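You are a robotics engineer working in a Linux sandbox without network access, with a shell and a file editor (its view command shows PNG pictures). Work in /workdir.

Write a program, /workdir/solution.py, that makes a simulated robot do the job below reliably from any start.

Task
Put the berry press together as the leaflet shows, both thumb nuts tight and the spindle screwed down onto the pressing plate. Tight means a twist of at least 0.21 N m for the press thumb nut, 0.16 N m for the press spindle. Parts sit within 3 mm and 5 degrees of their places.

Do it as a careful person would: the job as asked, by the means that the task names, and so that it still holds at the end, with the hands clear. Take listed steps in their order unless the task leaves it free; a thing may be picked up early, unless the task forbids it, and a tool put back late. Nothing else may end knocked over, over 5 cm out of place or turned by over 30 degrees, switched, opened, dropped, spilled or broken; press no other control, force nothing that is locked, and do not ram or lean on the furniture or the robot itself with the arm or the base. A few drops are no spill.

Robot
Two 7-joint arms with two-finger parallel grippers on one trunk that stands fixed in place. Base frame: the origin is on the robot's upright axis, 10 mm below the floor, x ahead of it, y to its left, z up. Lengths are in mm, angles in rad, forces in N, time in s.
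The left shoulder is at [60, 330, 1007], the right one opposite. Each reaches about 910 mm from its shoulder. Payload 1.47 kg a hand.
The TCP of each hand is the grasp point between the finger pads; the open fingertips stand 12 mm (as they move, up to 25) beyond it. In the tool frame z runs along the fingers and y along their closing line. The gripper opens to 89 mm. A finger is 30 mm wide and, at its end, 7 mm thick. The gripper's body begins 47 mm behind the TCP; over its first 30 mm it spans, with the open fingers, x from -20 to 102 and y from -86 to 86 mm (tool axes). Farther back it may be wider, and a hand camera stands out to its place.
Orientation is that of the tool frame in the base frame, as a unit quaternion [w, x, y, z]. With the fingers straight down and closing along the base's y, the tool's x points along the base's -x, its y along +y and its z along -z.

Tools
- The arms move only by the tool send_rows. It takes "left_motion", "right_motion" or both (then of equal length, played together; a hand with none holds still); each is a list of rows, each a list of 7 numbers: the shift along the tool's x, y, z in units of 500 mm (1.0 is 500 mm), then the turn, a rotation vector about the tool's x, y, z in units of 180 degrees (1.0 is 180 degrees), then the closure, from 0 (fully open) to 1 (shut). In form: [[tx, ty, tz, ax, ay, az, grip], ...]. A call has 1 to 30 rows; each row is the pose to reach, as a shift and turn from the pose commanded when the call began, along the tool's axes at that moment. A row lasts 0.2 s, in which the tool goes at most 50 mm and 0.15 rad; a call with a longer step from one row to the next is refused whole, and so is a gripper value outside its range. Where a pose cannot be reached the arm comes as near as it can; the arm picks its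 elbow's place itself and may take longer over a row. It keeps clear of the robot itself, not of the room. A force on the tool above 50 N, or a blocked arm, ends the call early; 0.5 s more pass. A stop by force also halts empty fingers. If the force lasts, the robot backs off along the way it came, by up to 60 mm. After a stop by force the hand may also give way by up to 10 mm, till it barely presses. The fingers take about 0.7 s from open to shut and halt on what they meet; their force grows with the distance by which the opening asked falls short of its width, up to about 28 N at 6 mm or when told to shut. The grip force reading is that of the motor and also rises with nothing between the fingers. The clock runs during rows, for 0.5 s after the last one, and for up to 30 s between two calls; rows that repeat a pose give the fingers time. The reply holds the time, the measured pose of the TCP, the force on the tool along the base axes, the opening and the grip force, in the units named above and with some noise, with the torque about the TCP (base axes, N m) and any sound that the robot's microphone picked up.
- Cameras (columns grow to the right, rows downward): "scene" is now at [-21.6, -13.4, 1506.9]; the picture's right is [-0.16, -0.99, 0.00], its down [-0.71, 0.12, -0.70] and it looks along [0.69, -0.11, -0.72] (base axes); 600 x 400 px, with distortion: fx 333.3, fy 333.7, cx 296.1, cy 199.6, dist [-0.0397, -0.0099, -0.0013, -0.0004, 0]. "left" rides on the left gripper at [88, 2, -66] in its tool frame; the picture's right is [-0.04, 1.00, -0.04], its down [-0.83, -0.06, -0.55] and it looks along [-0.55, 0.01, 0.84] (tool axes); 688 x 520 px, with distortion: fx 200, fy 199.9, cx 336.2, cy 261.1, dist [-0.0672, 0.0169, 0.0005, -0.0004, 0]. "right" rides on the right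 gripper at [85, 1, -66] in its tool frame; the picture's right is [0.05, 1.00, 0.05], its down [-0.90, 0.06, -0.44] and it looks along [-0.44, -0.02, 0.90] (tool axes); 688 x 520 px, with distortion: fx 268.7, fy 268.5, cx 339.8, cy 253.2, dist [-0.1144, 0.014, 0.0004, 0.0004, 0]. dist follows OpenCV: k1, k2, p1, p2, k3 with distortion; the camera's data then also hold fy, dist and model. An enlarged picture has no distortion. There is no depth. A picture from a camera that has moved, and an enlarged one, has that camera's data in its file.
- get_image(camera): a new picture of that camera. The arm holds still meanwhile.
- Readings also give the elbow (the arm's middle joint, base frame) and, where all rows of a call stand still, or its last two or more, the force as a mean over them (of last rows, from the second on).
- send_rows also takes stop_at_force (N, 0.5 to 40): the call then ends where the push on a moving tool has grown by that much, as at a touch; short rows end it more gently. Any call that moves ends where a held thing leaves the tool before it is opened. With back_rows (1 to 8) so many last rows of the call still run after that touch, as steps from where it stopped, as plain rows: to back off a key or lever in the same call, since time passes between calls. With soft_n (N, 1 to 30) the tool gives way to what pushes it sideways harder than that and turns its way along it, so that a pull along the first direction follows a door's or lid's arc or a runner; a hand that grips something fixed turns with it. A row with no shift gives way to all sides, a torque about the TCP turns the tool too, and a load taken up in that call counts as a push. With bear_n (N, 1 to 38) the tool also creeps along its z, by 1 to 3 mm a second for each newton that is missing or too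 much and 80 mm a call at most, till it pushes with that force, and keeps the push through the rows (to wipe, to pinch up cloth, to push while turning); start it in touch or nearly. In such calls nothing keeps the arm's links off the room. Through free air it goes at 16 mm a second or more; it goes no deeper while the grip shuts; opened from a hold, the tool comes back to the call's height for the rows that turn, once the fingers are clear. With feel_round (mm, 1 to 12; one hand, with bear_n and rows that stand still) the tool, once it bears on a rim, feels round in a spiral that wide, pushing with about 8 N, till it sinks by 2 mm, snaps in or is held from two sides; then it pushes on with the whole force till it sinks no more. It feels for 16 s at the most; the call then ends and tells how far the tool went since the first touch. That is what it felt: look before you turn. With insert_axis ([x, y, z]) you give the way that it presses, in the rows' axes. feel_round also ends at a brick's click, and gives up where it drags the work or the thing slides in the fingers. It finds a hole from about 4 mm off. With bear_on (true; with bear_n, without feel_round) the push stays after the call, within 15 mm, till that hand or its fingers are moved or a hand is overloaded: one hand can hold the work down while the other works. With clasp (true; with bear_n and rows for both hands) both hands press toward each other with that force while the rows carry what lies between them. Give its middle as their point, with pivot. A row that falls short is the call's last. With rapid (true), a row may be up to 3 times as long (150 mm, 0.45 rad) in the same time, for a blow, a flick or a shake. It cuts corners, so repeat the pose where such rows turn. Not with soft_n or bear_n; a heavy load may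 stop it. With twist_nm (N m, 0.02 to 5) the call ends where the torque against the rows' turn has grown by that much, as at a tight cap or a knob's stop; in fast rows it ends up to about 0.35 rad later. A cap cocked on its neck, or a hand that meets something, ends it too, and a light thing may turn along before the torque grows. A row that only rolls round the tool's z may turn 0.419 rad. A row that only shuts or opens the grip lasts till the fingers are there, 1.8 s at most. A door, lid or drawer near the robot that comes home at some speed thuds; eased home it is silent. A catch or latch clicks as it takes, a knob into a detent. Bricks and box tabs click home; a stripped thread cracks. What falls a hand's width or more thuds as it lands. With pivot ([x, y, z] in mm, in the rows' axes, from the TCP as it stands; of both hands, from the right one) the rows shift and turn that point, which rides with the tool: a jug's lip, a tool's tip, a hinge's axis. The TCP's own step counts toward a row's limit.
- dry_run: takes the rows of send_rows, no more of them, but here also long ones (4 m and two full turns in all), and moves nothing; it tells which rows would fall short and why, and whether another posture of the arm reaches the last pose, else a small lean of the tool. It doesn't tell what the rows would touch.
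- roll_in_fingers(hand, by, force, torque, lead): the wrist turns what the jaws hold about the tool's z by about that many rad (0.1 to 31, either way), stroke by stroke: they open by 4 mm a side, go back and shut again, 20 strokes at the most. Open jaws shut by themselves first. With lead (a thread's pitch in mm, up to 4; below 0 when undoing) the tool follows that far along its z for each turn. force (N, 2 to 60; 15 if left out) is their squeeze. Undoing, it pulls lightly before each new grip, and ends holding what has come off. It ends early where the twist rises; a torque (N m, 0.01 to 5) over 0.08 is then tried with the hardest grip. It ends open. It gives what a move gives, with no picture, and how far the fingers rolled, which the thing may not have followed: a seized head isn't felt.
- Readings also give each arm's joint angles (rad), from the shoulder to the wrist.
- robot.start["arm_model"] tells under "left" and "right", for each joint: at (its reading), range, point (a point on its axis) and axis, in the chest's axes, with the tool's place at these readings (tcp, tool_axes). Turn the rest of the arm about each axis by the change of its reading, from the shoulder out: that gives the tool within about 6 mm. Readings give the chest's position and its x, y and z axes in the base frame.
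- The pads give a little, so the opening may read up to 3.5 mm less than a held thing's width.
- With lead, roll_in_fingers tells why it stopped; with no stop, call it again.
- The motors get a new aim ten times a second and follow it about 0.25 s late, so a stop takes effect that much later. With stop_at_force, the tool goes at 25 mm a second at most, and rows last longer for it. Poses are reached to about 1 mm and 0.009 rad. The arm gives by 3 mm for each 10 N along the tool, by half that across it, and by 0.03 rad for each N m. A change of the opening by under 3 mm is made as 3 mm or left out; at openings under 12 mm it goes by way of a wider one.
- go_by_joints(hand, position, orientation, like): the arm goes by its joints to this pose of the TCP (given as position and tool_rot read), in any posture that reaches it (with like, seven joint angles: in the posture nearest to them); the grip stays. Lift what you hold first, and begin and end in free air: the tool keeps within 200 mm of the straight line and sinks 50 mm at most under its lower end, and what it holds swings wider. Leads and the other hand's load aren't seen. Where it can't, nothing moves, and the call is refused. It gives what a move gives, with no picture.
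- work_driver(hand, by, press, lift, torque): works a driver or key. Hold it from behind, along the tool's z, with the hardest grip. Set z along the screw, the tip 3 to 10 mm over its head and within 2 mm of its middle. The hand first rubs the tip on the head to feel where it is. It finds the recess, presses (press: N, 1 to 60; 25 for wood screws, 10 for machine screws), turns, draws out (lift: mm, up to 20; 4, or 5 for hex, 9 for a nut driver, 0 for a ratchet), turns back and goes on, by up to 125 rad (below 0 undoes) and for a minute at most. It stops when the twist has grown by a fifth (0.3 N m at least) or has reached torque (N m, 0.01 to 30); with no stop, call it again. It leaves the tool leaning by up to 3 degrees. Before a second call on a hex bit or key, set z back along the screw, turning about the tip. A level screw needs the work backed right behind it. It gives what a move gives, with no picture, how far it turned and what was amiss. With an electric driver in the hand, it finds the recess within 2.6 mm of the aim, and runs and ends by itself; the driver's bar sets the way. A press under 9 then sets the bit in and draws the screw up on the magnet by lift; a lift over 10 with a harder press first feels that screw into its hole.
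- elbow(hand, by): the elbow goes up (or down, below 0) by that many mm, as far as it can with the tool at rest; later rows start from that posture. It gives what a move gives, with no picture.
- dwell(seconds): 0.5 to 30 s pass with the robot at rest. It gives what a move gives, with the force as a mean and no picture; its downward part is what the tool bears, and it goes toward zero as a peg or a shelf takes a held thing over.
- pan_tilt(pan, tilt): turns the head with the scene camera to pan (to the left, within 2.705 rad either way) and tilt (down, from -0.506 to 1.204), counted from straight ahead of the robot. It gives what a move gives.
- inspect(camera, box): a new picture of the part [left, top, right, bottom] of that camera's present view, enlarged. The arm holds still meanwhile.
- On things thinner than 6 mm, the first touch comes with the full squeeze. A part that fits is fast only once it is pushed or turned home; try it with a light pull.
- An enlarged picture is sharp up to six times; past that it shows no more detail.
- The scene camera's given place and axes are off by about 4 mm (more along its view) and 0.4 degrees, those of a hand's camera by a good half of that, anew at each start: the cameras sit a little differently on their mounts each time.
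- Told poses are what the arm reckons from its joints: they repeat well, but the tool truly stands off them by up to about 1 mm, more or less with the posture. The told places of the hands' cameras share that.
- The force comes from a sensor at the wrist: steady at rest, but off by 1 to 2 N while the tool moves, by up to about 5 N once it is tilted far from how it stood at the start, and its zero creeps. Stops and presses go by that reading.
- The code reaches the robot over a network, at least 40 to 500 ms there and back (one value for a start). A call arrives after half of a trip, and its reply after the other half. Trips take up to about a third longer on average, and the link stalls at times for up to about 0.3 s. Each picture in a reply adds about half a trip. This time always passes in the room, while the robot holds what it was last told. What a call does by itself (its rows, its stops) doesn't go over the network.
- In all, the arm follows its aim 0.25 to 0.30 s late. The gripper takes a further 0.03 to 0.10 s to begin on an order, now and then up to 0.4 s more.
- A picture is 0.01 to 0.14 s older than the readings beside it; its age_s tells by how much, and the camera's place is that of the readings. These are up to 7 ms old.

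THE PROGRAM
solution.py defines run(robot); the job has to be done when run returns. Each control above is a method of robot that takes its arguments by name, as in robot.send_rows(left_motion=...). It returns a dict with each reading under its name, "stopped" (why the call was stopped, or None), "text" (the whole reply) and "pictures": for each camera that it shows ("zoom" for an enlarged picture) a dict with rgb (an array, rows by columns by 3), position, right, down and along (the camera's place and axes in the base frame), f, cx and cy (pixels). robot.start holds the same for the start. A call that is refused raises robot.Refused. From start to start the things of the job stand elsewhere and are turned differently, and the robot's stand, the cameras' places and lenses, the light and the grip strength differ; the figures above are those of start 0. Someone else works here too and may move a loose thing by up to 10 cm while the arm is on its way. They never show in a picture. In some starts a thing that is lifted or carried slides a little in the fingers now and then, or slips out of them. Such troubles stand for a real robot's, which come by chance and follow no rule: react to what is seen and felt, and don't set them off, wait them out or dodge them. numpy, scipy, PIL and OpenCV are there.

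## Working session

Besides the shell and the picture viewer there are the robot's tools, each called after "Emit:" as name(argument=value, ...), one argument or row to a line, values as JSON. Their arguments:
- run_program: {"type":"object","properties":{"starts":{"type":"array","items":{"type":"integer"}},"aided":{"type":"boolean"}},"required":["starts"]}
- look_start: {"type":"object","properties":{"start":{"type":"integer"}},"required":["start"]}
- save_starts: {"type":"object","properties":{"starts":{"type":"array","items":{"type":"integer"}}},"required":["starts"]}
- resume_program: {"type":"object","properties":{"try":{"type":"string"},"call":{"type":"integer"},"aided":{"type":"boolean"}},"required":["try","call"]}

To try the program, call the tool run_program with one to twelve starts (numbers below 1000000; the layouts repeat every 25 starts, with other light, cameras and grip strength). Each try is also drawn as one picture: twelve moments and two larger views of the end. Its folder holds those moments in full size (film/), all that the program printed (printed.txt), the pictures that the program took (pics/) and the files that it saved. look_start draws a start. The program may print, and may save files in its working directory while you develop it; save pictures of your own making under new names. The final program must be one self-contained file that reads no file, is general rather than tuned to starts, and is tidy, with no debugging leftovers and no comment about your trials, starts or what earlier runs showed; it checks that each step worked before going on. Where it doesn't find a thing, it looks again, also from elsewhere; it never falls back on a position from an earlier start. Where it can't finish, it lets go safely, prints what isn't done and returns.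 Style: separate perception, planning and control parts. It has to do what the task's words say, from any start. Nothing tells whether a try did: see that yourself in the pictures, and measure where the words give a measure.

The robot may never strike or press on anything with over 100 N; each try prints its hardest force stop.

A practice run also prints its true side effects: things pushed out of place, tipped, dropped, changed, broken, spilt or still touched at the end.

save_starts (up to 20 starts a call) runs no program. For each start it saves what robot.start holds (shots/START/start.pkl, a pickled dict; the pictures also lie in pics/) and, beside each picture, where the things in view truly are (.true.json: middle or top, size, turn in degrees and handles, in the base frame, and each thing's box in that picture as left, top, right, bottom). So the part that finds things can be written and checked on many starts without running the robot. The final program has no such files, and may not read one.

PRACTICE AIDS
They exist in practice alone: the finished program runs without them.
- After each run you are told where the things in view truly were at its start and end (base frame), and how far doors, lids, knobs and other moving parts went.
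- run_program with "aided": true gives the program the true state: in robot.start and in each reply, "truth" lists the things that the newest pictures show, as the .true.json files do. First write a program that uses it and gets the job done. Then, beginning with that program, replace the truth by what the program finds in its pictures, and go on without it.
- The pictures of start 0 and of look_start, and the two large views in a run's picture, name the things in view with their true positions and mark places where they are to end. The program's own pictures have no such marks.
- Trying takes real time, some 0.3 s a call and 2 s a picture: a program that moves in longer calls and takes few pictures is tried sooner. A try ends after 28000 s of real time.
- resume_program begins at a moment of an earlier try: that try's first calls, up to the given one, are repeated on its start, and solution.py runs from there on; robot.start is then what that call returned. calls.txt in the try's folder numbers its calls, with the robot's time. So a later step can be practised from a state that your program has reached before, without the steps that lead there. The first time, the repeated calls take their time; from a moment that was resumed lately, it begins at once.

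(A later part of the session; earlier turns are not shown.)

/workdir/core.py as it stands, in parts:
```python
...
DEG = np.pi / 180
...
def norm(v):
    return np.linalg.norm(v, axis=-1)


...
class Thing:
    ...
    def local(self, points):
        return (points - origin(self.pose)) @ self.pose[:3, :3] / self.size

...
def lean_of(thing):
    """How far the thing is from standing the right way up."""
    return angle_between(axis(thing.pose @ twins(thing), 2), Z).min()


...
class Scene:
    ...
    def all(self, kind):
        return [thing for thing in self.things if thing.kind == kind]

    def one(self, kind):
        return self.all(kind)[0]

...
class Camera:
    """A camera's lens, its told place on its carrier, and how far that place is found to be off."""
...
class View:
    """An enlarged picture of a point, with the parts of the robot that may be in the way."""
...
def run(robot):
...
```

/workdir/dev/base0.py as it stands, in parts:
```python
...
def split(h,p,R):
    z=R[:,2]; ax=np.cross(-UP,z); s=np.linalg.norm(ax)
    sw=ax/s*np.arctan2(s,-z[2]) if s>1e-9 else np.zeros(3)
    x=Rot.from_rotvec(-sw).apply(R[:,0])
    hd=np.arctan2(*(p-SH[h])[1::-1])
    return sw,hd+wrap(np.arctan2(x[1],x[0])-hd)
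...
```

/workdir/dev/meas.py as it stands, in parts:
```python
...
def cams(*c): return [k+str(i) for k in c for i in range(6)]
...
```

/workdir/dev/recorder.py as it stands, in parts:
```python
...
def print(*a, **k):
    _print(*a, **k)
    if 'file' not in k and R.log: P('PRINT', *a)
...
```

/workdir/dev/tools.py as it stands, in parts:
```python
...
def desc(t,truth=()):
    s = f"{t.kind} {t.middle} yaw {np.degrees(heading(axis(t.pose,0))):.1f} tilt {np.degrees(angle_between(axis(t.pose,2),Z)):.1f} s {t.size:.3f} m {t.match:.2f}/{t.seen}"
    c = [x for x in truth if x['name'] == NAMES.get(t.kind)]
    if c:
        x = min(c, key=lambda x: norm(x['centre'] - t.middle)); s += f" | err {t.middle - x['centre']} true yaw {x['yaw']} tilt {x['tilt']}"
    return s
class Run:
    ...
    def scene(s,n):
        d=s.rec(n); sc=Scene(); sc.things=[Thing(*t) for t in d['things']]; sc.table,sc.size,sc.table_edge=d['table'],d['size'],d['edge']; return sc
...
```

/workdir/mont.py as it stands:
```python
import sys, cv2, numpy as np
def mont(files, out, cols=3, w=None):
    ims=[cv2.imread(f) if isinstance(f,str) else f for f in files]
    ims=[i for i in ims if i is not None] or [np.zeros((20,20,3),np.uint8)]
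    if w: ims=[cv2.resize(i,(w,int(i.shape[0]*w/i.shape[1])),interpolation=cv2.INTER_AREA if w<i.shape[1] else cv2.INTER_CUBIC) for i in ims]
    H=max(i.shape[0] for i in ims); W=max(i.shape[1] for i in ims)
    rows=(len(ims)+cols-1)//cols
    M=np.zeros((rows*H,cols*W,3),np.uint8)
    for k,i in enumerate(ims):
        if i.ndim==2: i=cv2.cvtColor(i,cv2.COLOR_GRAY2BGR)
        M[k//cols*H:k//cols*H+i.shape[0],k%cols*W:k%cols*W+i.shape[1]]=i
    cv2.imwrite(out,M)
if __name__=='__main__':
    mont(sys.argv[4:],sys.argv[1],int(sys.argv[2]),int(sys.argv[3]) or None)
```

Emit:
run_program(
  starts=[325,327,328,330,333,335,336,340,341,343,346,349],
)

```text
start 325: the program ran to its end; ended at 1403 s after 487 calls; force stops 0; side effects: none; picture: runs/037_start325/film.png
truly, at the start (base frame, mm): press pan middle [842.0, -128.0, 850.0], turned -103.0 degrees; basket stave middle [590.0, 188.0, 811.0], turned 89.0 degrees; basket stave middle [588.0, 104.0, 811.0], turned 89.0 degrees; basket stave middle [634.0, 187.0, 811.0], turned 89.0 degrees; basket stave middle [632.0, 103.0, 811.0], turned 89.0 degrees; basket stave middle [679.0, 186.0, 811.0], turned -91.0 degrees; basket stave middle [677.0, 102.0, 811.0], turned -91.0 degrees; basket stave middle [724.0, 185.0, 811.0], turned -91.0 degrees; basket stave middle [722.0, 101.0, 811.0], turned -91.0 degrees; basket hoop middle [715.0, -503.0, 772.0], turned -91.0 degrees; pressing plate middle [759.0, -320.0, 813.0], turned 143.0 degrees; press beam middle [599.0, -409.0, 785.0], turned -109.0 degrees; press thumb nut middle [591.0, 275.0, 770.0], turned -139.0 degrees; press thumb nut middle [597.0, 335.0, 758.0], turned -88.0 degrees; press spindle middle [656.0, 309.0, 772.0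], turned 106.0 degrees
truly, at the end (base frame, mm): press pan middle [599.0, -98.0, 850.0], turned -99.0 degrees; basket stave middle [563.0, -69.0, 842.0], turned 58.0 degrees; basket stave middle [627.0, -158.0, 842.0], turned 14.0 degrees; basket stave middle [599.0, -42.0, 842.0], turned -166.0 degrees; basket stave middle [664.0, -131.0, 842.0], turned 59.0 degrees; basket stave middle [555.0, -114.0, 842.0], turned -76.0 degrees; basket stave middle [582.0, -151.0, 842.0], turned -32.0 degrees; basket stave middle [644.0, -50.0, 842.0], turned -32.0 degrees; basket stave middle [670.0, -86.0, 842.0], turned -77.0 degrees; basket hoop middle [613.0, -100.0, 885.0], turned -100.0 degrees; pressing plate middle [613.0, -100.0, 860.0], turned 168.0 degrees; press beam middle [614.0, -100.0, 930.0], turned -99.0 degrees; press thumb nut middle [596.0, -203.0, 944.0], turned 120.0 degrees; press thumb nut middle [630.0, 3.0, 944.0], turned -179.0 degrees; press spindle middle [614.0, -100.0, 958.0], turned 19.0 degrees; hoop board middle [675.0, -434.0, 762.0], turned -91.0 degrees
the spindle isn't where it should be; looking again
The press is together, with the nuts and the spindle tight.

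start 327: the program ran to its end; ended at 1557 s after 514 calls; force stops 0; side effects: none; picture: runs/037_start327/film.png
truly, at the start (base frame, mm): press pan middle [776.0, -61.0, 843.0], turned -78.0 degrees; basket stave middle [560.0, 237.0, 805.0], turned 94.0 degrees; basket stave middle [548.0, 141.0, 805.0], turned 91.0 degrees; basket stave middle [603.0, 240.0, 805.0], turned 94.0 degrees; basket stave middle [609.0, 158.0, 805.0], turned 94.0 degrees; basket stave middle [646.0, 243.0, 805.0], turned -86.0 degrees; basket stave middle [652.0, 161.0, 805.0], turned -86.0 degrees; basket stave middle [690.0, 246.0, 805.0], turned -86.0 degrees; basket stave middle [695.0, 164.0, 805.0], turned -86.0 degrees; basket hoop middle [744.0, -444.0, 767.0], turned -86.0 degrees; pressing plate middle [736.0, -278.0, 807.0], turned -86.0 degrees; press beam middle [612.0, -357.0, 780.0], turned 94.0 degrees; press thumb nut middle [730.0, 348.0, 764.0], turned -8.0 degrees; press thumb nut middle [562.0, 368.0, 753.0], turned -73.0 degrees; press spindle middle [668.0, 395.0, 761.0], turned -62.0 degrees; hoop board middle [698.0, -374.0, 757.0], turned -86.0 degrees
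truly, at the end (base frame, mm): press pan middle [596.0, -73.0, 843.0], turned -85.0 degrees; basket stave middle [554.0, -54.0, 835.0], turned 73.0 degrees; basket stave middle [636.0, -122.0, 835.0], turned 28.0 degrees; basket stave middle [558.0, -98.0, 835.0], turned 118.0 degrees; basket stave middle [664.0, -89.0, 835.0], turned 73.0 degrees; basket stave middle [582.0, -21.0, 835.0], turned 28.0 degrees; basket stave middle [627.0, -17.0, 835.0], turned -17.0 degrees; basket stave middle [660.0, -45.0, 835.0], turned -62.0 degrees; basket stave middle [592.0, -127.0, 835.0], turned -17.0 degrees; basket hoop middle [610.0, -72.0, 877.0], turned -24.0 degrees; pressing plate middle [610.0, -71.0, 853.0], turned -58.0 degrees; press beam middle [609.0, -71.0, 921.0], turned -85.0 degrees; press thumb nut middle [600.0, 29.0, 934.0], turned 19.0 degrees; press thumb nut middle [618.0, -173.0, 934.0], turned -68.0 degrees; press spindle middle [609.0, -71.0, 947.0], turned 42.0 degrees
the spindle isn't where it should be; looking again
The press is together, with the nuts and the spindle tight.

start 328: the program ran to its end; ended at 952 s after 471 calls; force stops 0; side effects: none; picture: runs/037_start328/film.png
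truly, at the start (base frame, mm): press pan middle [738.0, -233.0, 831.0], turned -87.0 degrees; basket stave middle [550.0, 76.0, 792.0], turned 89.0 degrees; basket stave middle [548.0, -8.0, 792.0], turned 89.0 degrees; basket stave middle [595.0, 75.0, 792.0], turned -90.0 degrees; basket stave middle [593.0, -9.0, 792.0], turned 89.0 degrees; basket stave middle [639.0, 74.0, 792.0], turned -91.0 degrees; basket stave middle [637.0, -10.0, 792.0], turned -91.0 degrees; basket stave middle [683.0, 73.0, 792.0], turned -91.0 degrees; basket stave middle [682.0, -11.0, 792.0], turned -91.0 degrees; basket hoop middle [652.0, -586.0, 753.0], turned -94.0 degrees; pressing plate middle [666.0, -435.0, 793.0], turned -94.0 degrees; press beam middle [523.0, -499.0, 766.0], turned 88.0 degrees; press thumb nut middle [577.0, 251.0, 739.0], turned 173.0 degrees; press thumb nut middle [642.0, 243.0, 739.0], turned 105.0 degrees; press spindle middle [535.0, 163.0, 754.0], turned 149.0 degrees; stave board middle [649.0, 59.0, 754.0], turned -91.0 degrees
truly, at the end (base frame, mm): press pan middle [560.0, -203.0, 831.0], turned -104.0 degrees; basket stave middle [633.0, -197.0, 823.0], turned -81.0 degrees; basket stave middle [611.0, -156.0, 823.0], turned -36.0 degrees; basket stave middle [515.0, -216.0, 823.0], turned -81.0 degrees; basket stave middle [621.0, -241.0, 823.0], turned 54.0 degrees; basket stave middle [524.0, -169.0, 823.0], turned -126.0 degrees; basket stave middle [582.0, -265.0, 823.0], turned 8.0 degrees; basket stave middle [565.0, -148.0, 823.0], turned 9.0 degrees; basket stave middle [541.0, -252.0, 823.0], turned 144.0 degrees; basket hoop middle [652.0, -586.0, 753.0], turned -94.0 degrees; pressing plate middle [666.0, -435.0, 793.0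], turned -94.0 degrees; press beam middle [523.0, -499.0, 766.0], turned 88.0 degrees; press thumb nut middle [577.0, 251.0, 739.0], turned 173.0 degrees; press thumb nut middle [642.0, 243.0, 739.0], turned 105.0 degrees; press spindle middle [536.0, 165.0, 754.0], turned 120.0 degrees; hoop board middle [615.0, -517.0, 742.0], turned -94.0 degrees
the stave isn't where it should be; looking again
Stopping: the stave was not found
Not done: 1 x hoop not in place, 1 x plate not in place, 1 x beam not in place, 2 x nut not in place, 1 x spindle not in place

start 330: the program ran to its end; ended at 1343 s after 507 calls; force stops 0; side effects: none; picture: runs/037_start330/film.png
truly, at the start (base frame, mm): press pan middle [756.0, -295.0, 836.0], turned -101.0 degrees; basket stave middle [603.0, 76.0, 799.0], turned 76.0 degrees; basket stave middle [584.0, -2.0, 799.0], turned 76.0 degrees; basket stave middle [645.0, 66.0, 799.0], turned 76.0 degrees; basket stave middle [625.0, -12.0, 799.0], turned -105.0 degrees; basket stave middle [686.0, 55.0, 799.0], turned -104.0 degrees; basket stave middle [667.0, -23.0, 799.0], turned -104.0 degrees; basket stave middle [727.0, 45.0, 799.0], turned -104.0 degrees; basket stave middle [708.0, -33.0, 799.0], turned -104.0 degrees; basket hoop middle [551.0, -628.0, 762.0], turned -108.0 degrees; pressing plate middle [630.0, -510.0, 801.0], turned -124.0 degrees; press beam middle [447.0, -528.0, 775.0], turned -125.0 degrees; press thumb nut middle [704.0, 207.0, 748.0], turned 149.0 degrees; press thumb nut middle [619.0, 232.0, 748.0], turned -48.0 degrees; press spindle middle [829.0, 182.0, 756.0], turned 15.0 degrees; hoop board middle [533.0, -547.0, 752.0], turned -108.0 degrees
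truly, at the end (base frame, mm): press pan middle [550.0, -185.0, 836.0], turned -120.0 degrees; basket stave middle [555.0, -248.0, 828.0], turned -7.0 degrees; basket stave middle [597.0, -237.0, 828.0], turned 38.0 degrees; basket stave middle [527.0, -148.0, 828.0], turned 38.0 degrees; basket stave middle [607.0, -157.0, 828.0], turned 128.0 degrees; basket stave middle [569.0, -135.0, 828.0], turned -7.0 degrees; basket stave middle [506.0, -185.0, 828.0], turned -97.0 degrees; basket stave middle [618.0, -199.0, 828.0], turned 83.0 degrees; basket stave middle [518.0, -227.0, 828.0], turned 128.0 degrees; basket hoop middle [563.0, -192.0, 870.0], turned -36.0 degrees; pressing plate middle [563.0, -192.0, 846.0], turned -86.0 degrees; press beam middle [562.0, -191.0, 913.0], turned -120.0 degrees; press thumb nut middle [513.0, -278.0, 926.0], turned 5.0 degrees; press thumb nut middle [611.0, -105.0, 926.0], turned 160.0 degrees; press spindle middle [562.0, -191.0, 939.0], turned -97.0 degrees; hoop board middle [533.0, -547.0, 752.0], turned -108.0 degrees
The press is together, with the nuts and the spindle tight.

start 333: the program ran to its end; ended at 1314 s after 534 calls; force stops 0; side effects: none; picture: runs/037_start333/film.png
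truly, at the start (base frame, mm): press pan middle [793.0, -232.0, 848.0], turned -87.0 degrees; basket stave middle [555.0, 89.0, 809.0], turned 84.0 degrees; basket stave middle [546.0, 6.0, 809.0], turned 84.0 degrees; basket stave middle [599.0, 85.0, 809.0], turned 84.0 degrees; basket stave middle [571.0, -8.0, 809.0], turned 86.0 degrees; basket stave middle [643.0, 80.0, 809.0], turned -96.0 degrees; basket stave middle [634.0, -3.0, 809.0], turned -96.0 degrees; basket stave middle [687.0, 75.0, 809.0], turned -96.0 degrees; basket stave middle [678.0, -8.0, 809.0], turned -96.0 degrees; basket hoop middle [650.0, -590.0, 769.0], turned -94.0 degrees; pressing plate middle [664.0, -436.0, 809.0], turned -94.0 degrees; press beam middle [514.0, -532.0, 781.0], turned 74.0 degrees; press thumb nut middle [647.0, 145.0, 768.0], turned -55.0 degrees; press thumb nut middle [551.0, 236.0, 756.0], turned 133.0 degrees; press spindle middle [537.0, 174.0, 771.0], turned 133.0 degrees; stave board middle [651.0, 64.0, 771.0], turned -96.0 degrees
truly, at the end (base frame, mm): press pan middle [565.0, -192.0, 848.0], turned -101.0 degrees; basket stave middle [628.0, -228.0, 840.0], turned 57.0 degrees; basket stave middle [636.0, -183.0, 840.0], turned -78.0 degrees; basket stave middle [611.0, -147.0, 840.0], turned -33.0 degrees; basket stave middle [521.0, -207.0, 840.0], turned 101.0 degrees; basket stave middle [530.0, -163.0, 840.0], turned -123.0 degrees; basket stave middle [591.0, -253.0, 840.0], turned -168.0 degrees; basket stave middle [567.0, -138.0, 840.0], turned 12.0 degrees; basket stave middle [546.0, -244.0, 840.0], turned 147.0 degrees; basket hoop middle [580.0, -195.0, 882.0], turned 27.0 degrees; pressing plate middle [580.0, -195.0, 858.0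], turned -71.0 degrees; press beam middle [580.0, -196.0, 927.0], turned -101.0 degrees; press thumb nut middle [598.0, -94.0, 941.0], turned 171.0 degrees; press thumb nut middle [559.0, -296.0, 941.0], turned -16.0 degrees; press spindle middle [580.0, -196.0, 954.0], turned 125.0 degrees; hoop board middle [613.0, -519.0, 759.0], turned -94.0 degrees
the fingers met something on their way to the spindle; looking again
The press is together, with the nuts and the spindle tight.

start 335: the program ran to its end; ended at 1181 s after 467 calls; force stops 0; side effects: none; picture: runs/037_start335/film.png
truly, at the start (base frame, mm): press pan middle [781.0, -39.0, 834.0], turned -72.0 degrees; basket stave middle [548.0, 250.0, 798.0], turned -94.0 degrees; basket stave middle [542.0, 166.0, 798.0], turned 86.0 degrees; basket stave middle [590.0, 247.0, 798.0], turned -94.0 degrees; basket stave middle [584.0, 169.0, 798.0], turned -92.0 degrees; basket stave middle [631.0, 244.0, 798.0], turned -94.0 degrees; basket stave middle [625.0, 166.0, 798.0], turned -94.0 degrees; basket stave middle [673.0, 241.0, 798.0], turned -94.0 degrees; basket stave middle [667.0, 162.0, 798.0], turned -94.0 degrees; basket hoop middle [736.0, -407.0, 761.0], turned -84.0 degrees; pressing plate middle [708.0, -268.0, 798.0], turned 106.0 degrees; press beam middle [589.0, -349.0, 770.0], turned 81.0 degrees; press thumb nut middle [537.0, 384.0, 748.0], turned -77.0 degrees; press thumb nut middle [520.0, 305.0, 750.0], turned -80.0 degrees; press spindle middle [689.0, 427.0, 756.0], turned -90.0 degrees; stave board middle [639.0, 229.0, 762.0], turned -94.0 degrees
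truly, at the end (base frame, mm): press pan middle [580.0, -65.0, 834.0], turned -82.0 degrees; basket stave middle [607.0, -10.0, 827.0], turned -15.0 degrees; basket stave middle [621.0, -111.0, 827.0], turned 30.0 degrees; basket stave middle [641.0, -35.0, 827.0], turned -60.0 degrees; basket stave middle [646.0, -77.0, 827.0], turned -105.0 degrees; basket stave middle [540.0, -48.0, 827.0], turned -105.0 degrees; basket stave middle [545.0, -91.0, 827.0], turned -60.0 degrees; basket stave middle [565.0, -15.0, 827.0], turned -150.0 degrees; basket stave middle [579.0, -116.0, 827.0], turned -15.0 degrees; basket hoop middle [593.0, -62.0, 867.0], turned -42.0 degrees; pressing plate middle [594.0, -64.0, 843.0], turned 136.0 degrees; press beam middle [593.0, -63.0, 909.0], turned 97.0 degrees; press thumb nut middle [580.0, 33.0, 922.0], turned 81.0 degrees; press thumb nut middle [606.0, -159.0, 922.0], turned -127.0 degrees; press spindle middle [593.0, -63.0, 934.0], turned 1.0 degrees
The press is together, with the nuts and the spindle tight.

start 336: the program ran to its end; ended at 1219 s after 471 calls; force stops 0; side effects: none; picture: runs/037_start336/film.png
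truly, at the start (base frame, mm): press pan middle [809.0, -279.0, 837.0], turned -93.0 degrees; basket stave middle [575.0, 47.0, 799.0], turned 84.0 degrees; basket stave middle [566.0, -34.0, 799.0], turned 84.0 degrees; basket stave middle [618.0, 42.0, 799.0], turned 84.0 degrees; basket stave middle [609.0, -38.0, 799.0], turned 84.0 degrees; basket stave middle [660.0, 37.0, 799.0], turned -96.0 degrees; basket stave middle [651.0, -43.0, 799.0], turned -96.0 degrees; basket stave middle [703.0, 32.0, 799.0], turned -96.0 degrees; basket stave middle [694.0, -48.0, 799.0], turned -96.0 degrees; basket hoop middle [634.0, -641.0, 761.0], turned -96.0 degrees; pressing plate middle [656.0, -471.0, 800.0], turned -96.0 degrees; press beam middle [493.0, -557.0, 770.0], turned -122.0 degrees; press thumb nut middle [658.0, 88.0, 759.0], turned -177.0 degrees; press thumb nut middle [571.0, 179.0, 748.0], turned -149.0 degrees; press spindle middle [642.0, 230.0, 756.0], turned -83.0 degrees
truly, at the end (base frame, mm): press pan middle [564.0, -225.0, 837.0], turned -104.0 degrees; basket stave middle [569.0, -172.0, 829.0], turned 9.0 degrees; basket stave middle [633.0, -219.0, 829.0], turned -81.0 degrees; basket stave middle [623.0, -262.0, 829.0], turned 54.0 degrees; basket stave middle [586.0, -284.0, 829.0], turned 9.0 degrees; basket stave middle [543.0, -274.0, 829.0], turned 144.0 degrees; basket stave middle [611.0, -182.0, 829.0], turned 144.0 degrees; basket stave middle [521.0, -237.0, 829.0], turned -81.0 degrees; basket stave middle [531.0, -194.0, 829.0], turned -126.0 degrees; basket hoop middle [577.0, -228.0, 870.0], turned -109.0 degrees; pressing plate middle [577.0, -229.0, 846.0], turned -76.0 degrees; press beam middle [578.0, -228.0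, 913.0], turned 76.0 degrees; press thumb nut middle [601.0, -131.0, 927.0], turned 29.0 degrees; press thumb nut middle [553.0, -325.0, 927.0], turned 47.0 degrees; press spindle middle [578.0, -228.0, 940.0], turned 157.0 degrees; hoop board middle [598.0, -562.0, 751.0], turned -96.0 degrees
The press is together, with the nuts and the spindle tight.

start 340: the program ran to its end; ended at 1418 s after 520 calls; force stops 0; side effects: none; picture: runs/037_start340/film.png
truly, at the start (base frame, mm): press pan middle [771.0, -259.0, 834.0], turned -101.0 degrees; basket stave middle [577.0, 86.0, 797.0], turned 82.0 degrees; basket stave middle [566.0, 7.0, 797.0], turned 82.0 degrees; basket stave middle [617.0, 63.0, 797.0], turned 82.0 degrees; basket stave middle [590.0, 2.0, 797.0], turned 87.0 degrees; basket stave middle [661.0, 74.0, 797.0], turned -98.0 degrees; basket stave middle [649.0, -4.0, 797.0], turned -98.0 degrees; basket stave middle [702.0, 68.0, 797.0], turned -98.0 degrees; basket stave middle [691.0, -10.0, 797.0], turned -98.0 degrees; basket hoop middle [592.0, -593.0, 761.0], turned -98.0 degrees; pressing plate middle [616.0, -447.0, 799.0], turned -98.0 degrees; press beam middle [480.0, -503.0, 773.0], turned 78.0 degrees; press thumb nut middle [578.0, 188.0, 758.0], turned -7.0 degrees; press thumb nut middle [657.0, 217.0, 747.0], turned 56.0 degrees; press spindle middle [775.0, 208.0, 755.0], turned -90.0 degrees; hoop board middle [561.0, -523.0, 751.0], turned -98.0 degrees
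truly, at the end (base frame, mm): press pan middle [572.0, -185.0, 834.0], turned -111.0 degrees; basket stave middle [625.0, -229.0, 826.0], turned 46.0 degrees; basket stave middle [640.0, -189.0, 826.0], turned -89.0 degrees; basket stave middle [623.0, -150.0, 826.0], turned -44.0 degrees; basket stave middle [583.0, -135.0, 826.0], turned 1.0 degrees; basket stave middle [545.0, -151.0, 826.0], turned -134.0 degrees; basket stave middle [586.0, -246.0, 826.0], turned -179.0 degrees; basket stave middle [529.0, -191.0, 826.0], turned -89.0 degrees; basket stave middle [546.0, -230.0, 826.0], turned 136.0 degrees; basket hoop middle [585.0, -190.0, 867.0], turned -29.0 degrees; pressing plate middle [586.0, -190.0, 844.0], turned -74.0 degrees; press beam middle [585.0, -190.0, 910.0], turned -111.0 degrees; press thumb nut middle [549.0, -281.0, 923.0], turned -37.0 degrees; press thumb nut middle [620.0, -99.0, 923.0], turned -52.0 degrees; press spindle middle [585.0, -190.0, 935.0], turned -61.0 degrees; hoop board middle [561.0, -523.0, 751.0], turned -98.0 degrees
The press is together, with the nuts and the spindle tight.

start 341: the program ran to its end; ended at 1285 s after 496 calls; force stops 0; side effects: none; picture: runs/037_start341/film.png
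truly, at the start (base frame, mm): press pan middle [799.0, -95.0, 844.0], turned -98.0 degrees; basket stave middle [583.0, 199.0, 805.0], turned 95.0 degrees; basket stave middle [591.0, 116.0, 805.0], turned 95.0 degrees; basket stave middle [627.0, 203.0, 805.0], turned 95.0 degrees; basket stave middle [635.0, 120.0, 805.0], turned 95.0 degrees; basket stave middle [671.0, 207.0, 805.0], turned -85.0 degrees; basket stave middle [679.0, 124.0, 805.0], turned -85.0 degrees; basket stave middle [715.0, 212.0, 805.0], turned -85.0 degrees; basket stave middle [723.0, 129.0, 805.0], turned -85.0 degrees; basket hoop middle [773.0, -456.0, 767.0], turned -81.0 degrees; pressing plate middle [752.0, -309.0, 807.0], turned -81.0 degrees; press beam middle [657.0, -405.0, 780.0], turned 96.0 degrees; press thumb nut middle [575.0, 294.0, 764.0], turned -85.0 degrees; press thumb nut middle [759.0, 360.0, 753.0], turned -147.0 degrees; press spindle middle [586.0, 371.0, 761.0], turned -29.0 degrees
truly, at the end (base frame, mm): press pan middle [609.0, -91.0, 844.0], turned -89.0 degrees; basket stave middle [599.0, -38.0, 836.0], turned -157.0 degrees; basket stave middle [646.0, -145.0, 836.0], turned 24.0 degrees; basket stave middle [568.0, -70.0, 836.0], turned 68.0 degrees; basket stave middle [677.0, -113.0, 836.0], turned 68.0 degrees; basket stave middle [644.0, -37.0, 836.0], turned -22.0 degrees; basket stave middle [568.0, -114.0, 836.0], turned -67.0 degrees; basket stave middle [677.0, -68.0, 836.0], turned -67.0 degrees; basket stave middle [601.0, -146.0, 836.0], turned -22.0 degrees; basket hoop middle [623.0, -91.0, 879.0], turned 157.0 degrees; pressing plate middle [624.0, -91.0, 854.0], turned -57.0 degrees; press beam middle [623.0, -91.0, 923.0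], turned -89.0 degrees; press thumb nut middle [621.0, 12.0, 937.0], turned -149.0 degrees; press thumb nut middle [624.0, -194.0, 937.0], turned -5.0 degrees; press spindle middle [623.0, -91.0, 950.0], turned 142.0 degrees
The press is together, with the nuts and the spindle tight.

start 343: the program ran to its end; ended at 1488 s after 531 calls; force stops 0; side effects: none; picture: runs/037_start343/film.png
truly, at the start (base frame, mm): press pan middle [858.0, -176.0, 835.0], turned -96.0 degrees; basket stave middle [592.0, 134.0, 798.0], turned 86.0 degrees; basket stave middle [590.0, 76.0, 798.0], turned 87.0 degrees; basket stave middle [637.0, 166.0, 798.0], turned 88.0 degrees; basket stave middle [631.0, 74.0, 798.0], turned 87.0 degrees; basket stave middle [678.0, 151.0, 798.0], turned -93.0 degrees; basket stave middle [673.0, 71.0, 798.0], turned -93.0 degrees; basket stave middle [720.0, 148.0, 798.0], turned -93.0 degrees; basket stave middle [715.0, 69.0, 798.0], turned -93.0 degrees; basket hoop middle [693.0, -546.0, 760.0], turned -93.0 degrees; pressing plate middle [706.0, -374.0, 799.0], turned -93.0 degrees; press beam middle [543.0, -445.0, 772.0], turned -93.0 degrees; press thumb nut middle [647.0, 297.0, 748.0], turned -45.0 degrees; press thumb nut middle [727.0, 282.0, 748.0], turned 117.0 degrees; press spindle middle [784.0, 199.0, 766.0], turned 98.0 degrees
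truly, at the end (base frame, mm): press pan middle [586.0, -110.0, 835.0], turned -108.0 degrees; basket stave middle [640.0, -151.0, 827.0], turned 49.0 degrees; basket stave middle [601.0, -167.0, 827.0], turned 4.0 degrees; basket stave middle [556.0, -77.0, 827.0], turned 49.0 degrees; basket stave middle [654.0, -111.0, 827.0], turned 94.0 degrees; basket stave middle [542.0, -118.0, 827.0], turned -86.0 degrees; basket stave middle [594.0, -58.0, 827.0], turned 4.0 degrees; basket stave middle [561.0, -156.0, 827.0], turned -41.0 degrees; basket stave middle [635.0, -72.0, 827.0], turned -41.0 degrees; basket hoop middle [598.0, -113.0, 868.0], turned 26.0 degrees; pressing plate middle [599.0, -114.0, 844.0], turned -56.0 degrees; press beam middle [599.0, -113.0, 910.0], turned 72.0 degrees; press thumb nut middle [629.0, -21.0, 923.0], turned -149.0 degrees; press thumb nut middle [567.0, -207.0, 923.0], turned -20.0 degrees; press spindle middle [599.0, -113.0, 936.0], turned 1.0 degrees; hoop board middle [652.0, -468.0, 751.0], turned -93.0 degrees
The press is together, with the nuts and the spindle tight.

start 346: the program ran to its end; ended at 1412 s after 566 calls; force stops 0; side effects: none; picture: runs/037_start346/film.png
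truly, at the start (base frame, mm): press pan middle [787.0, -372.0, 844.0], turned -102.0 degrees; basket stave middle [563.0, -25.0, 807.0], turned -100.0 degrees; basket stave middle [564.0, -116.0, 807.0], turned 84.0 degrees; basket stave middle [588.0, -24.0, 807.0], turned 83.0 degrees; basket stave middle [590.0, -113.0, 807.0], turned 79.0 degrees; basket stave middle [647.0, -41.0, 807.0], turned -101.0 degrees; basket stave middle [632.0, -121.0, 807.0], turned -101.0 degrees; basket stave middle [689.0, -50.0, 807.0], turned -101.0 degrees; basket stave middle [674.0, -129.0, 807.0], turned -101.0 degrees; basket hoop middle [569.0, -734.0, 769.0], turned -101.0 degrees; pressing plate middle [585.0, -591.0, 808.0], turned -141.0 degrees; press beam middle [457.0, -611.0, 782.0], turned -107.0 degrees; press thumb nut middle [678.0, 102.0, 755.0], turned 148.0 degrees; press thumb nut middle [558.0, 101.0, 755.0], turned 106.0 degrees; press spindle middle [770.0, 55.0, 768.0], turned -97.0 degrees; stave board middle [654.0, -57.0, 770.0], turned -101.0 degrees
truly, at the end (base frame, mm): press pan middle [533.0, -294.0, 844.0], turned -107.0 degrees; basket stave middle [510.0, -342.0, 836.0], turned 140.0 degrees; basket stave middle [489.0, -303.0, 836.0], turned 95.0 degrees; basket stave middle [502.0, -262.0, 836.0], turned 50.0 degrees; basket stave middle [603.0, -293.0, 836.0], turned -85.0 degrees; basket stave middle [582.0, -254.0, 836.0], turned 140.0 degrees; basket stave middle [589.0, -335.0, 836.0], turned -130.0 degrees; basket stave middle [540.0, -241.0, 836.0], turned -175.0 degrees; basket stave middle [550.0, -355.0, 836.0], turned -175.0 degrees; basket hoop middle [547.0, -299.0, 877.0], turned -17.0 degrees; pressing plate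 middle [546.0, -297.0, 853.0], turned -113.0 degrees; press beam middle [547.0, -298.0, 921.0], turned 73.0 degrees; press thumb nut middle [516.0, -393.0, 934.0], turned -91.0 degrees; press thumb nut middle [575.0, -202.0, 934.0], turned 174.0 degrees; press spindle middle [547.0, -298.0, 947.0], turned 21.0 degrees; hoop board middle [539.0, -651.0, 759.0], turned -101.0 degrees
the spindle isn't where it should be; looking again
The press is together, with the nuts and the spindle tight.

start 349: the program ran to its end; ended at 1238 s after 501 calls; force stops 0; side effects: none; picture: runs/037_start349/film.png
truly, at the start (base frame, mm): press pan middle [723.0, -398.0, 841.0], turned -97.0 degrees; basket stave middle [567.0, -28.0, 804.0], turned 76.0 degrees; basket stave middle [565.0, -113.0, 804.0], turned 77.0 degrees; basket stave middle [610.0, -28.0, 804.0], turned 77.0 degrees; basket stave middle [606.0, -122.0, 804.0], turned 77.0 degrees; basket stave middle [666.0, -53.0, 804.0], turned -103.0 degrees; basket stave middle [648.0, -131.0, 804.0], turned -103.0 degrees; basket stave middle [707.0, -62.0, 804.0], turned -103.0 degrees; basket stave middle [689.0, -141.0, 804.0], turned -103.0 degrees; basket hoop middle [572.0, -736.0, 766.0], turned -97.0 degrees; pressing plate middle [595.0, -579.0, 805.0], turned -97.0 degrees; press beam middle [450.0, -660.0, 778.0], turned 85.0 degrees; press thumb nut middle [802.0, 52.0, 753.0], turned 153.0 degrees; press thumb nut middle [599.0, 109.0, 753.0], turned 158.0 degrees; press spindle middle [736.0, 15.0, 772.0], turned -49.0 degrees; hoop board middle [543.0, -662.0, 756.0], turned -97.0 degrees
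truly, at the end (base frame, mm): press pan middle [543.0, -299.0, 841.0], turned -120.0 degrees; basket stave middle [547.0, -361.0, 833.0], turned -8.0 degrees; basket stave middle [588.0, -350.0, 833.0], turned 37.0 degrees; basket stave middle [610.0, -313.0, 833.0], turned -98.0 degrees; basket stave middle [509.0, -340.0, 833.0], turned -53.0 degrees; basket stave middle [599.0, -271.0, 833.0], turned 127.0 degrees; basket stave middle [562.0, -250.0, 833.0], turned 172.0 degrees; basket stave middle [520.0, -261.0, 833.0], turned -142.0 degrees; basket stave middle [498.0, -298.0, 833.0], turned -98.0 degrees; basket hoop middle [555.0, -305.0, 874.0], turned -61.0 degrees; pressing plate middle [555.0, -305.0, 851.0], turned -72.0 degrees; press beam middle [554.0, -306.0, 917.0], turned -120.0 degrees; press thumb nut middle [604.0, -220.0, 930.0], turned 77.0 degrees; press thumb nut middle [504.0, -391.0, 930.0], turned 21.0 degrees; press spindle middle [554.0, -306.0, 943.0], turned 72.0 degrees; hoop board middle [543.0, -662.0, 756.0], turned -97.0 degrees
the spindle isn't where it should be; looking again
The press is together, with the nuts and the spindle tight.
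```

```bash
cd /workdir
python3 - <<'E'
import re,glob,subprocess
r='037_start328'
L=[l.split() for l in open(f'runs/{r}/calls.txt')]
s=''.join({'send_rows':'s','inspect':'i'}.get(l[3],'x') for l in L)
P=sorted(glob.glob(f'runs/{r}/pics/*_zoom.png'),key=lambda f:int(f.split('/')[-1].split('_')[0]))
print(s)
ks=[m.start() for m in re.finditer('iiis+is+is+i',s)]
print([(L[k][0],L[k][1]) for k in ks])
i=s[:ks[1]].count('i'); fs=P[i-3:i+10]; print([f[-12:-9] for f in fs])
subprocess.run(['python3','mont.py','v/a.png','4','400']+fs[:12])
E
```

```text
xxissisisissiiissisisisisisisissssssssssssssisisisisisisssssisisississisisisisisisssiiissssssssiiisssssiiisiiisssssssiiisssssiiisiiisssssssiiissssssiiissiiissssssssiiisssssiiissiiisssssssssiiisssssiiissiiisssssssiiissssssiiissssssssxxsiiissssssssiiissssiiisssssiiisssssssssiiisssssssssssssisisisisisisssissiiissssssssiiisssssiiisssssiiisssssssiiisssssiiisisisisssisisisissisisisississisisisisssxxsisisissisisisissisisisississisisisisssxxsisisississisisisissisisississssss
[('13', '31.4'), ('274', '490.7'), ('352', '637.0')]
['299', '300', '301', '312', '313', '314', '329', '331', '333', '335', '338', '340', '344']
```

View /workdir/v/a.png

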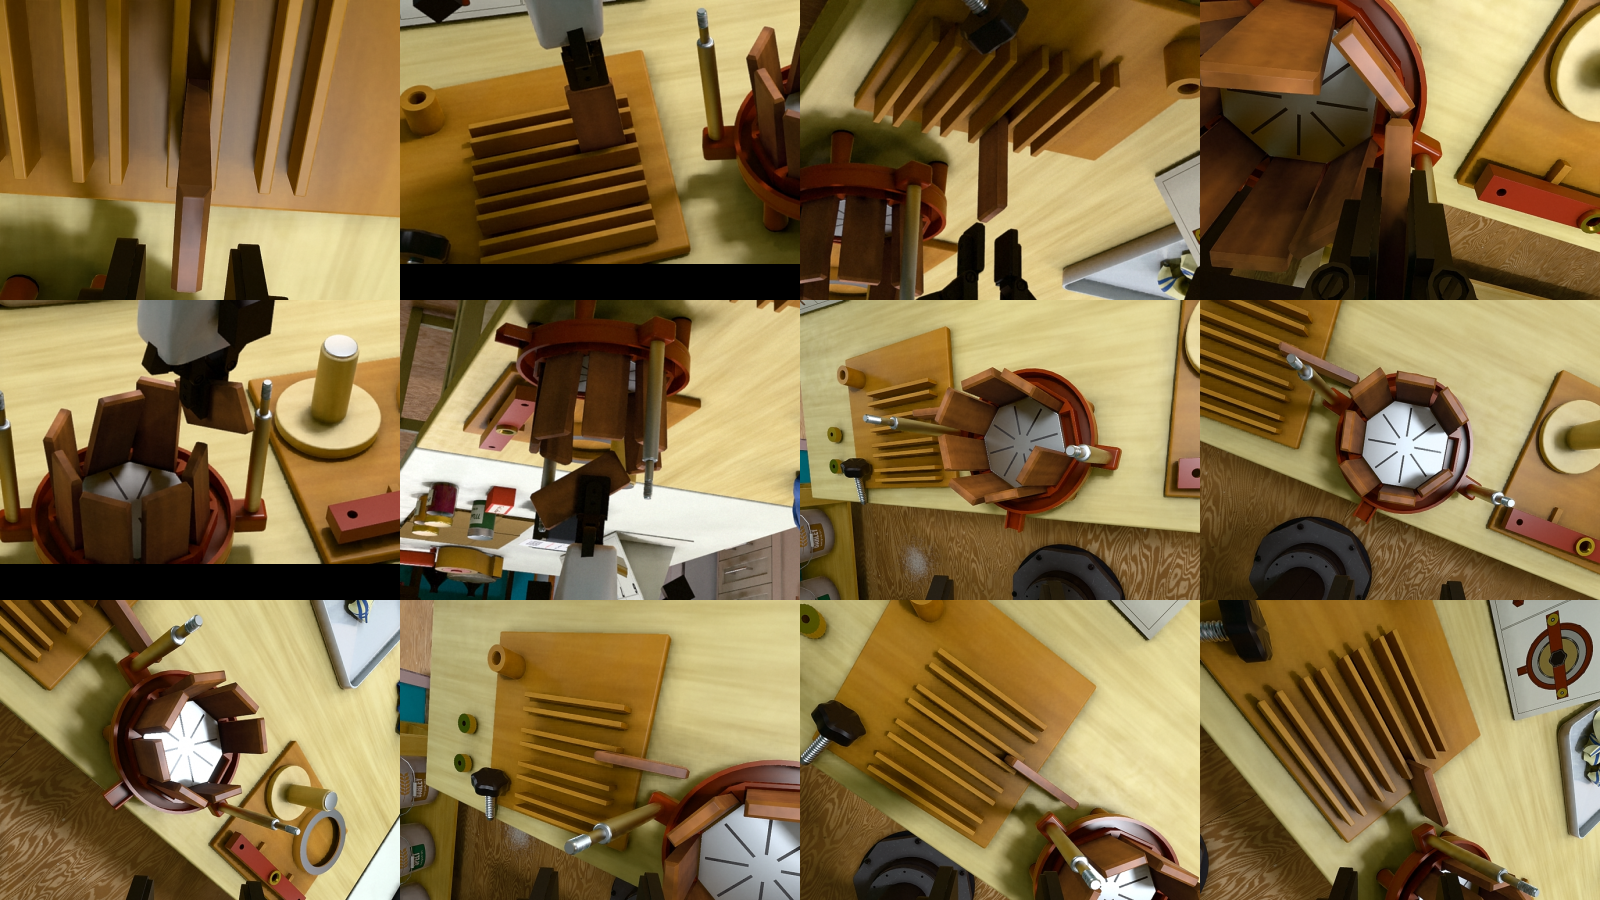

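```bash
cd /workdir
awk '$1>=255 && $1<=292 {printf "%s %.1f %s; ", $1, $2-p, substr($4,1,1)} {p=$2}' runs/037_start328/calls.txt; echo
python3 - <<'E'
import ast
src=open('core.py').read(); t=ast.parse(src)
want={'note_if_seated','note_fitted','along_seat','refit','is_there','overlap','resting_play','follow'}
for n in ast.walk(t):
    if isinstance(n,ast.FunctionDef) and n.name in want and 'poses, **options' not in ast.get_source_segment(src,n): print(ast.get_source_segment(src,n,padded=True))
    if isinstance(n,ast.FunctionDef) and n.name in('fit','sweep','find_again'): print(ast.get_source_segment(src,n).split('\n')[0])
E
grep -n "^SURE" core.py; grep -n -A6 "^class Play" core.py; grep -h -m3 "measure" runs/034_start216/log.txt | cut -c1-200; grep -h -A1 -m2 "measure_held" runs/034_start216/log.txt | cut -c1-200; grep -v "look \|send_rows" runs/034_start216/log.txt | sed -n 40,46p | cut -c1-220
```

```text
255 0.3 i; 256 0.2 i; 257 5.7 s; 258 2.7 s; 259 1.4 s; 260 4.7 s; 261 3.1 s; 262 0.1 i; 263 0.2 i; 264 0.3 i; 265 1.2 s; 266 1.0 s; 267 1.1 s; 268 2.2 s; 269 1.3 s; 270 2.0 s; 271 4.8 s; 272 1.3 s; 273 1.4 s; 274 0.2 i; 275 0.2 i; 276 0.3 i; 277 5.9 s; 278 1.0 s; 279 1.9 s; 280 1.0 s; 281 2.9 s; 282 1.0 s; 283 1.1 s; 284 1.2 s; 285 1.7 s; 286 1.3 s; 287 1.7 s; 288 4.7 s; 289 1.5 s; 290 0.1 i; 291 2.2 s; 292 0.1 i; 
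def resting_play(thing, spread):
    """The play of a thing at rest: one that stands squarely on something stays on it."""
    if thing.kind in ("pan", "rack", "stave") and abs(axis(thing.pose, 2)[2]) > np.cos(2 * DEG):
        return Play((spread, spread, 0.1), (0.05, 0.05, spread))
    return Play(spread, spread)
def fit(views, plays, others, reaches=(4, 2.5, 1.5, 1.2), calibrate=False):
def refit(views, thing, plays, others, poses=()):
    """Like fit; but where one of these other poses of the thing proves clearly better, that one is taken."""
    starts = [thing]
    if len(poses):
        samples = [view.visible_edges(thing, others + [other for other in plays if other is not thing]) for view in views]
        borne = probe(views, poses, [(thing.size * points, directions) for points, directions in samples])
        starts += first(4, distinct(thing.at(poses[k]) for k in np.argsort(-borne)))
    trials = []
    for start in starts:
        copies = {other: other.at(start.pose if other is thing else other.pose) for other in plays}
        fit(views, {copies[other]: play for other, play in plays.items()}, others, (5, 3.5, 2.5, 1.5, 1, 0.8))
        trials.append((copies[thing].match + 0.03 * (start is thing), copies))
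    for other, best in max(trials, key=lambda trial: trial[0])[1].items():
        other.pose, other.match, other.seen = best.pose, best.match, best.seen
def along_seat(thing):
    """The poses that a thing may have further up or down in its seat."""
    rolls = range(0, 60, 6) if thing.kind == "spindle" else [0]
    return np.array([shift(rise * Z) @ thing.pose @ turn(roll * DEG * Z) for rise in range(-20, 21, 2) for roll in rolls])
def sweep(views, guesses, radius, cell=2.0):
def is_there(thing, strictness=1.0):
    """Whether a thing that was known has been seen again well enough."""
    return thing.match > 0.75 * strictness * SURE[thing.kind] * thing.seen / (thing.seen + 10)
def overlap(thing, others):
    """How deep the thing and any of the others reach into each other; negative if they are apart."""
    depth, cores = -10.0, thing.world([solid.corners.mean(0) for solid in thing.shape.solids])
    for other in others:
        if norm(thing.middle - other.middle) < thing.shape.radius + other.shape.radius + 10:
            near = other.skin[norm(other.skin - thing.middle) < thing.shape.radius]
            depth = max(depth, -np.r_[other.distance(np.vstack([thing.skin, cores])), thing.distance(near)].min())
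    return depth
def find_again(views, thing, others):
    def note_fitted(self, thing):
        self.fitted[thing] = inverse(self.one("pan").pose) @ thing.pose
    def note_if_seated(self, thing):
        for seat in self.free_seats(thing.kind):
            offset = thing.middle - thing.at(seat.pose).middle
            if norm(offset[:2]) < 4.5 and -25 < offset[2] < 3 and lean_of(thing) < 5 * DEG:
                self.note_fitted(thing)
    def follow(self, part):
        """If this thing, whose pose has changed, is a part of the press, the rest has moved with it."""
        if part is self.one("pan") or part in self.fitted:
            self.move_press(part.pose @ inverse(self.fitted.get(part, np.eye(4))))
497:SURE = {"pan": 0.45, "rack": 0.3, "leaflet": 0.3,
641:class Play:
642-    """How far a thing may be from where it is thought to be: shifts, turns (degrees) and growth."""
643-
644-    def __init__(self, shifts, turns, growth=0.0, axes=np.eye(4)):
645-        self.spread = np.r_[np.broadcast_to(shifts, 3), np.broadcast_to(turns, 3) * DEG, growth] + 1e-6
646-        self.axes = axes[:3, :3]
647-
[92 205s]    look left [715.  212.  794.5] 63.225933528685054 assemble>act>carry>take>measure>watch
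[93 205s]    look scene [715.  212.  794.5] 63.225933528685054 assemble>act>carry>take>measure>watch
[94 205s]    look right [715.  212.  794.5] 63.225933528685054 assemble>act>carry>take>measure>watch
[101 218s]    look left [684.4 -70.9 853.8] 78.22593352868506 assemble>act>carry>put>measure_held>measure>watch
[102 218s]    look scene [684.4 -70.9 853.8] 78.22593352868506 assemble>act>carry>put>measure_held>measure>watch
[103 218s]    look right [684.4 -70.9 853.8] 78.22593352868506 assemble>act>carry>put>measure_held>measure>watch
[29 60s] pan_goal 0.0s [616.8 -97.6 746.4]
[34 83s]       off aim [-2.  -0.9  0. ] [ 0.  -0.1 -0.2]
[37 90s]     go_by_joints left 0 {'position': [400.0, 500.0, 1130.0], 'orientation': [0.19423462609130235, 0.5784307269709162, 0.779032534959459, -0.14421897793878766], 'like': [-0.4636476090008061, 0, 0, 1.7, 0, 1.4, 0]
[38 93s]     go_by_joints left 0 {'position': [675.3026608270612, -79.35247292627956, 1130.0], 'orientation': [0.0627934858481325, 0.9613931291482198, -0.05748860221643852, 0.26167783623538854], 'like': [0.58704640384153
[48 122s]       off aim [2.9 2.9 0.4] [-0.1 -0.   0.2]
[49 123s]       off aim [2.9 2.9 0.4] [ 0.  -0.   0.2]
[59 140s] fit 0.0s [55, 57, 59]
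```

```bash
cd /workdir/dev && cat > t19.py <<'E'
from tools import *
leans=[]
for d in sorted(glob.glob('../runs/03[024]_*')):
    sc=Run(d[8:]).scene('end'); pan=sc.one('pan')
    leans+=[lean_of(t)/DEG for t in sc.all('stave') if norm(pan.local(t.middle)[:2])<70]
print(len(leans),np.percentile(leans,[50,90,99,100]).round(2).tolist())
# 328 reconstructed from its pictures
def load(n,cams={}):
    f=f'../runs/037_start328/pics/{n:03d}_zoom'; j=json.load(open(f+'.json')); j['rgb']=cv2.imread(f+'.png')[...,::-1].copy()
    if 'c' not in cams: cams['c']=Camera('right',j,np.eye(4)); print([k for k in j])
    v=View(cams['c'],j,np.array([574,-206,800.]),[]); v.rgb=j['rgb']; return v
print([f[-12:-9] for f in sorted(glob.glob('../runs/037_start328/pics/*_zoom.png')) if 370<int(f[-12:-9])<420])
if __name__=='__main__':
    sc=Run('032_start203').scene('end'); print(sc.size,sc.table,desc(sc.one('pan')))
    load(329)
E
python3 t19.py; grep -n -A3 "^def lean_of" ../core.py
```

```text
287 [0.22, 0.39, 0.63, 1.12]
['376', '377', '378', '386', '387', '388', '395', '396', '397', '399', '401', '403', '407', '410', '412', '414', '417', '419']
0.9844683547605467 730.963543787676 pan [ 579.8 -205.3  845.1] yaw -11.0 tilt 0.1 s 0.984 m 0.00/0
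['position', 'right', 'down', 'along', 'f', 'cx', 'cy', 'age_s', 'rgb']
368:def lean_of(thing):
369-    """How far the thing is from standing the right way up."""
370-    return angle_between(axis(thing.pose @ twins(thing), 2), Z).min()
371-
```

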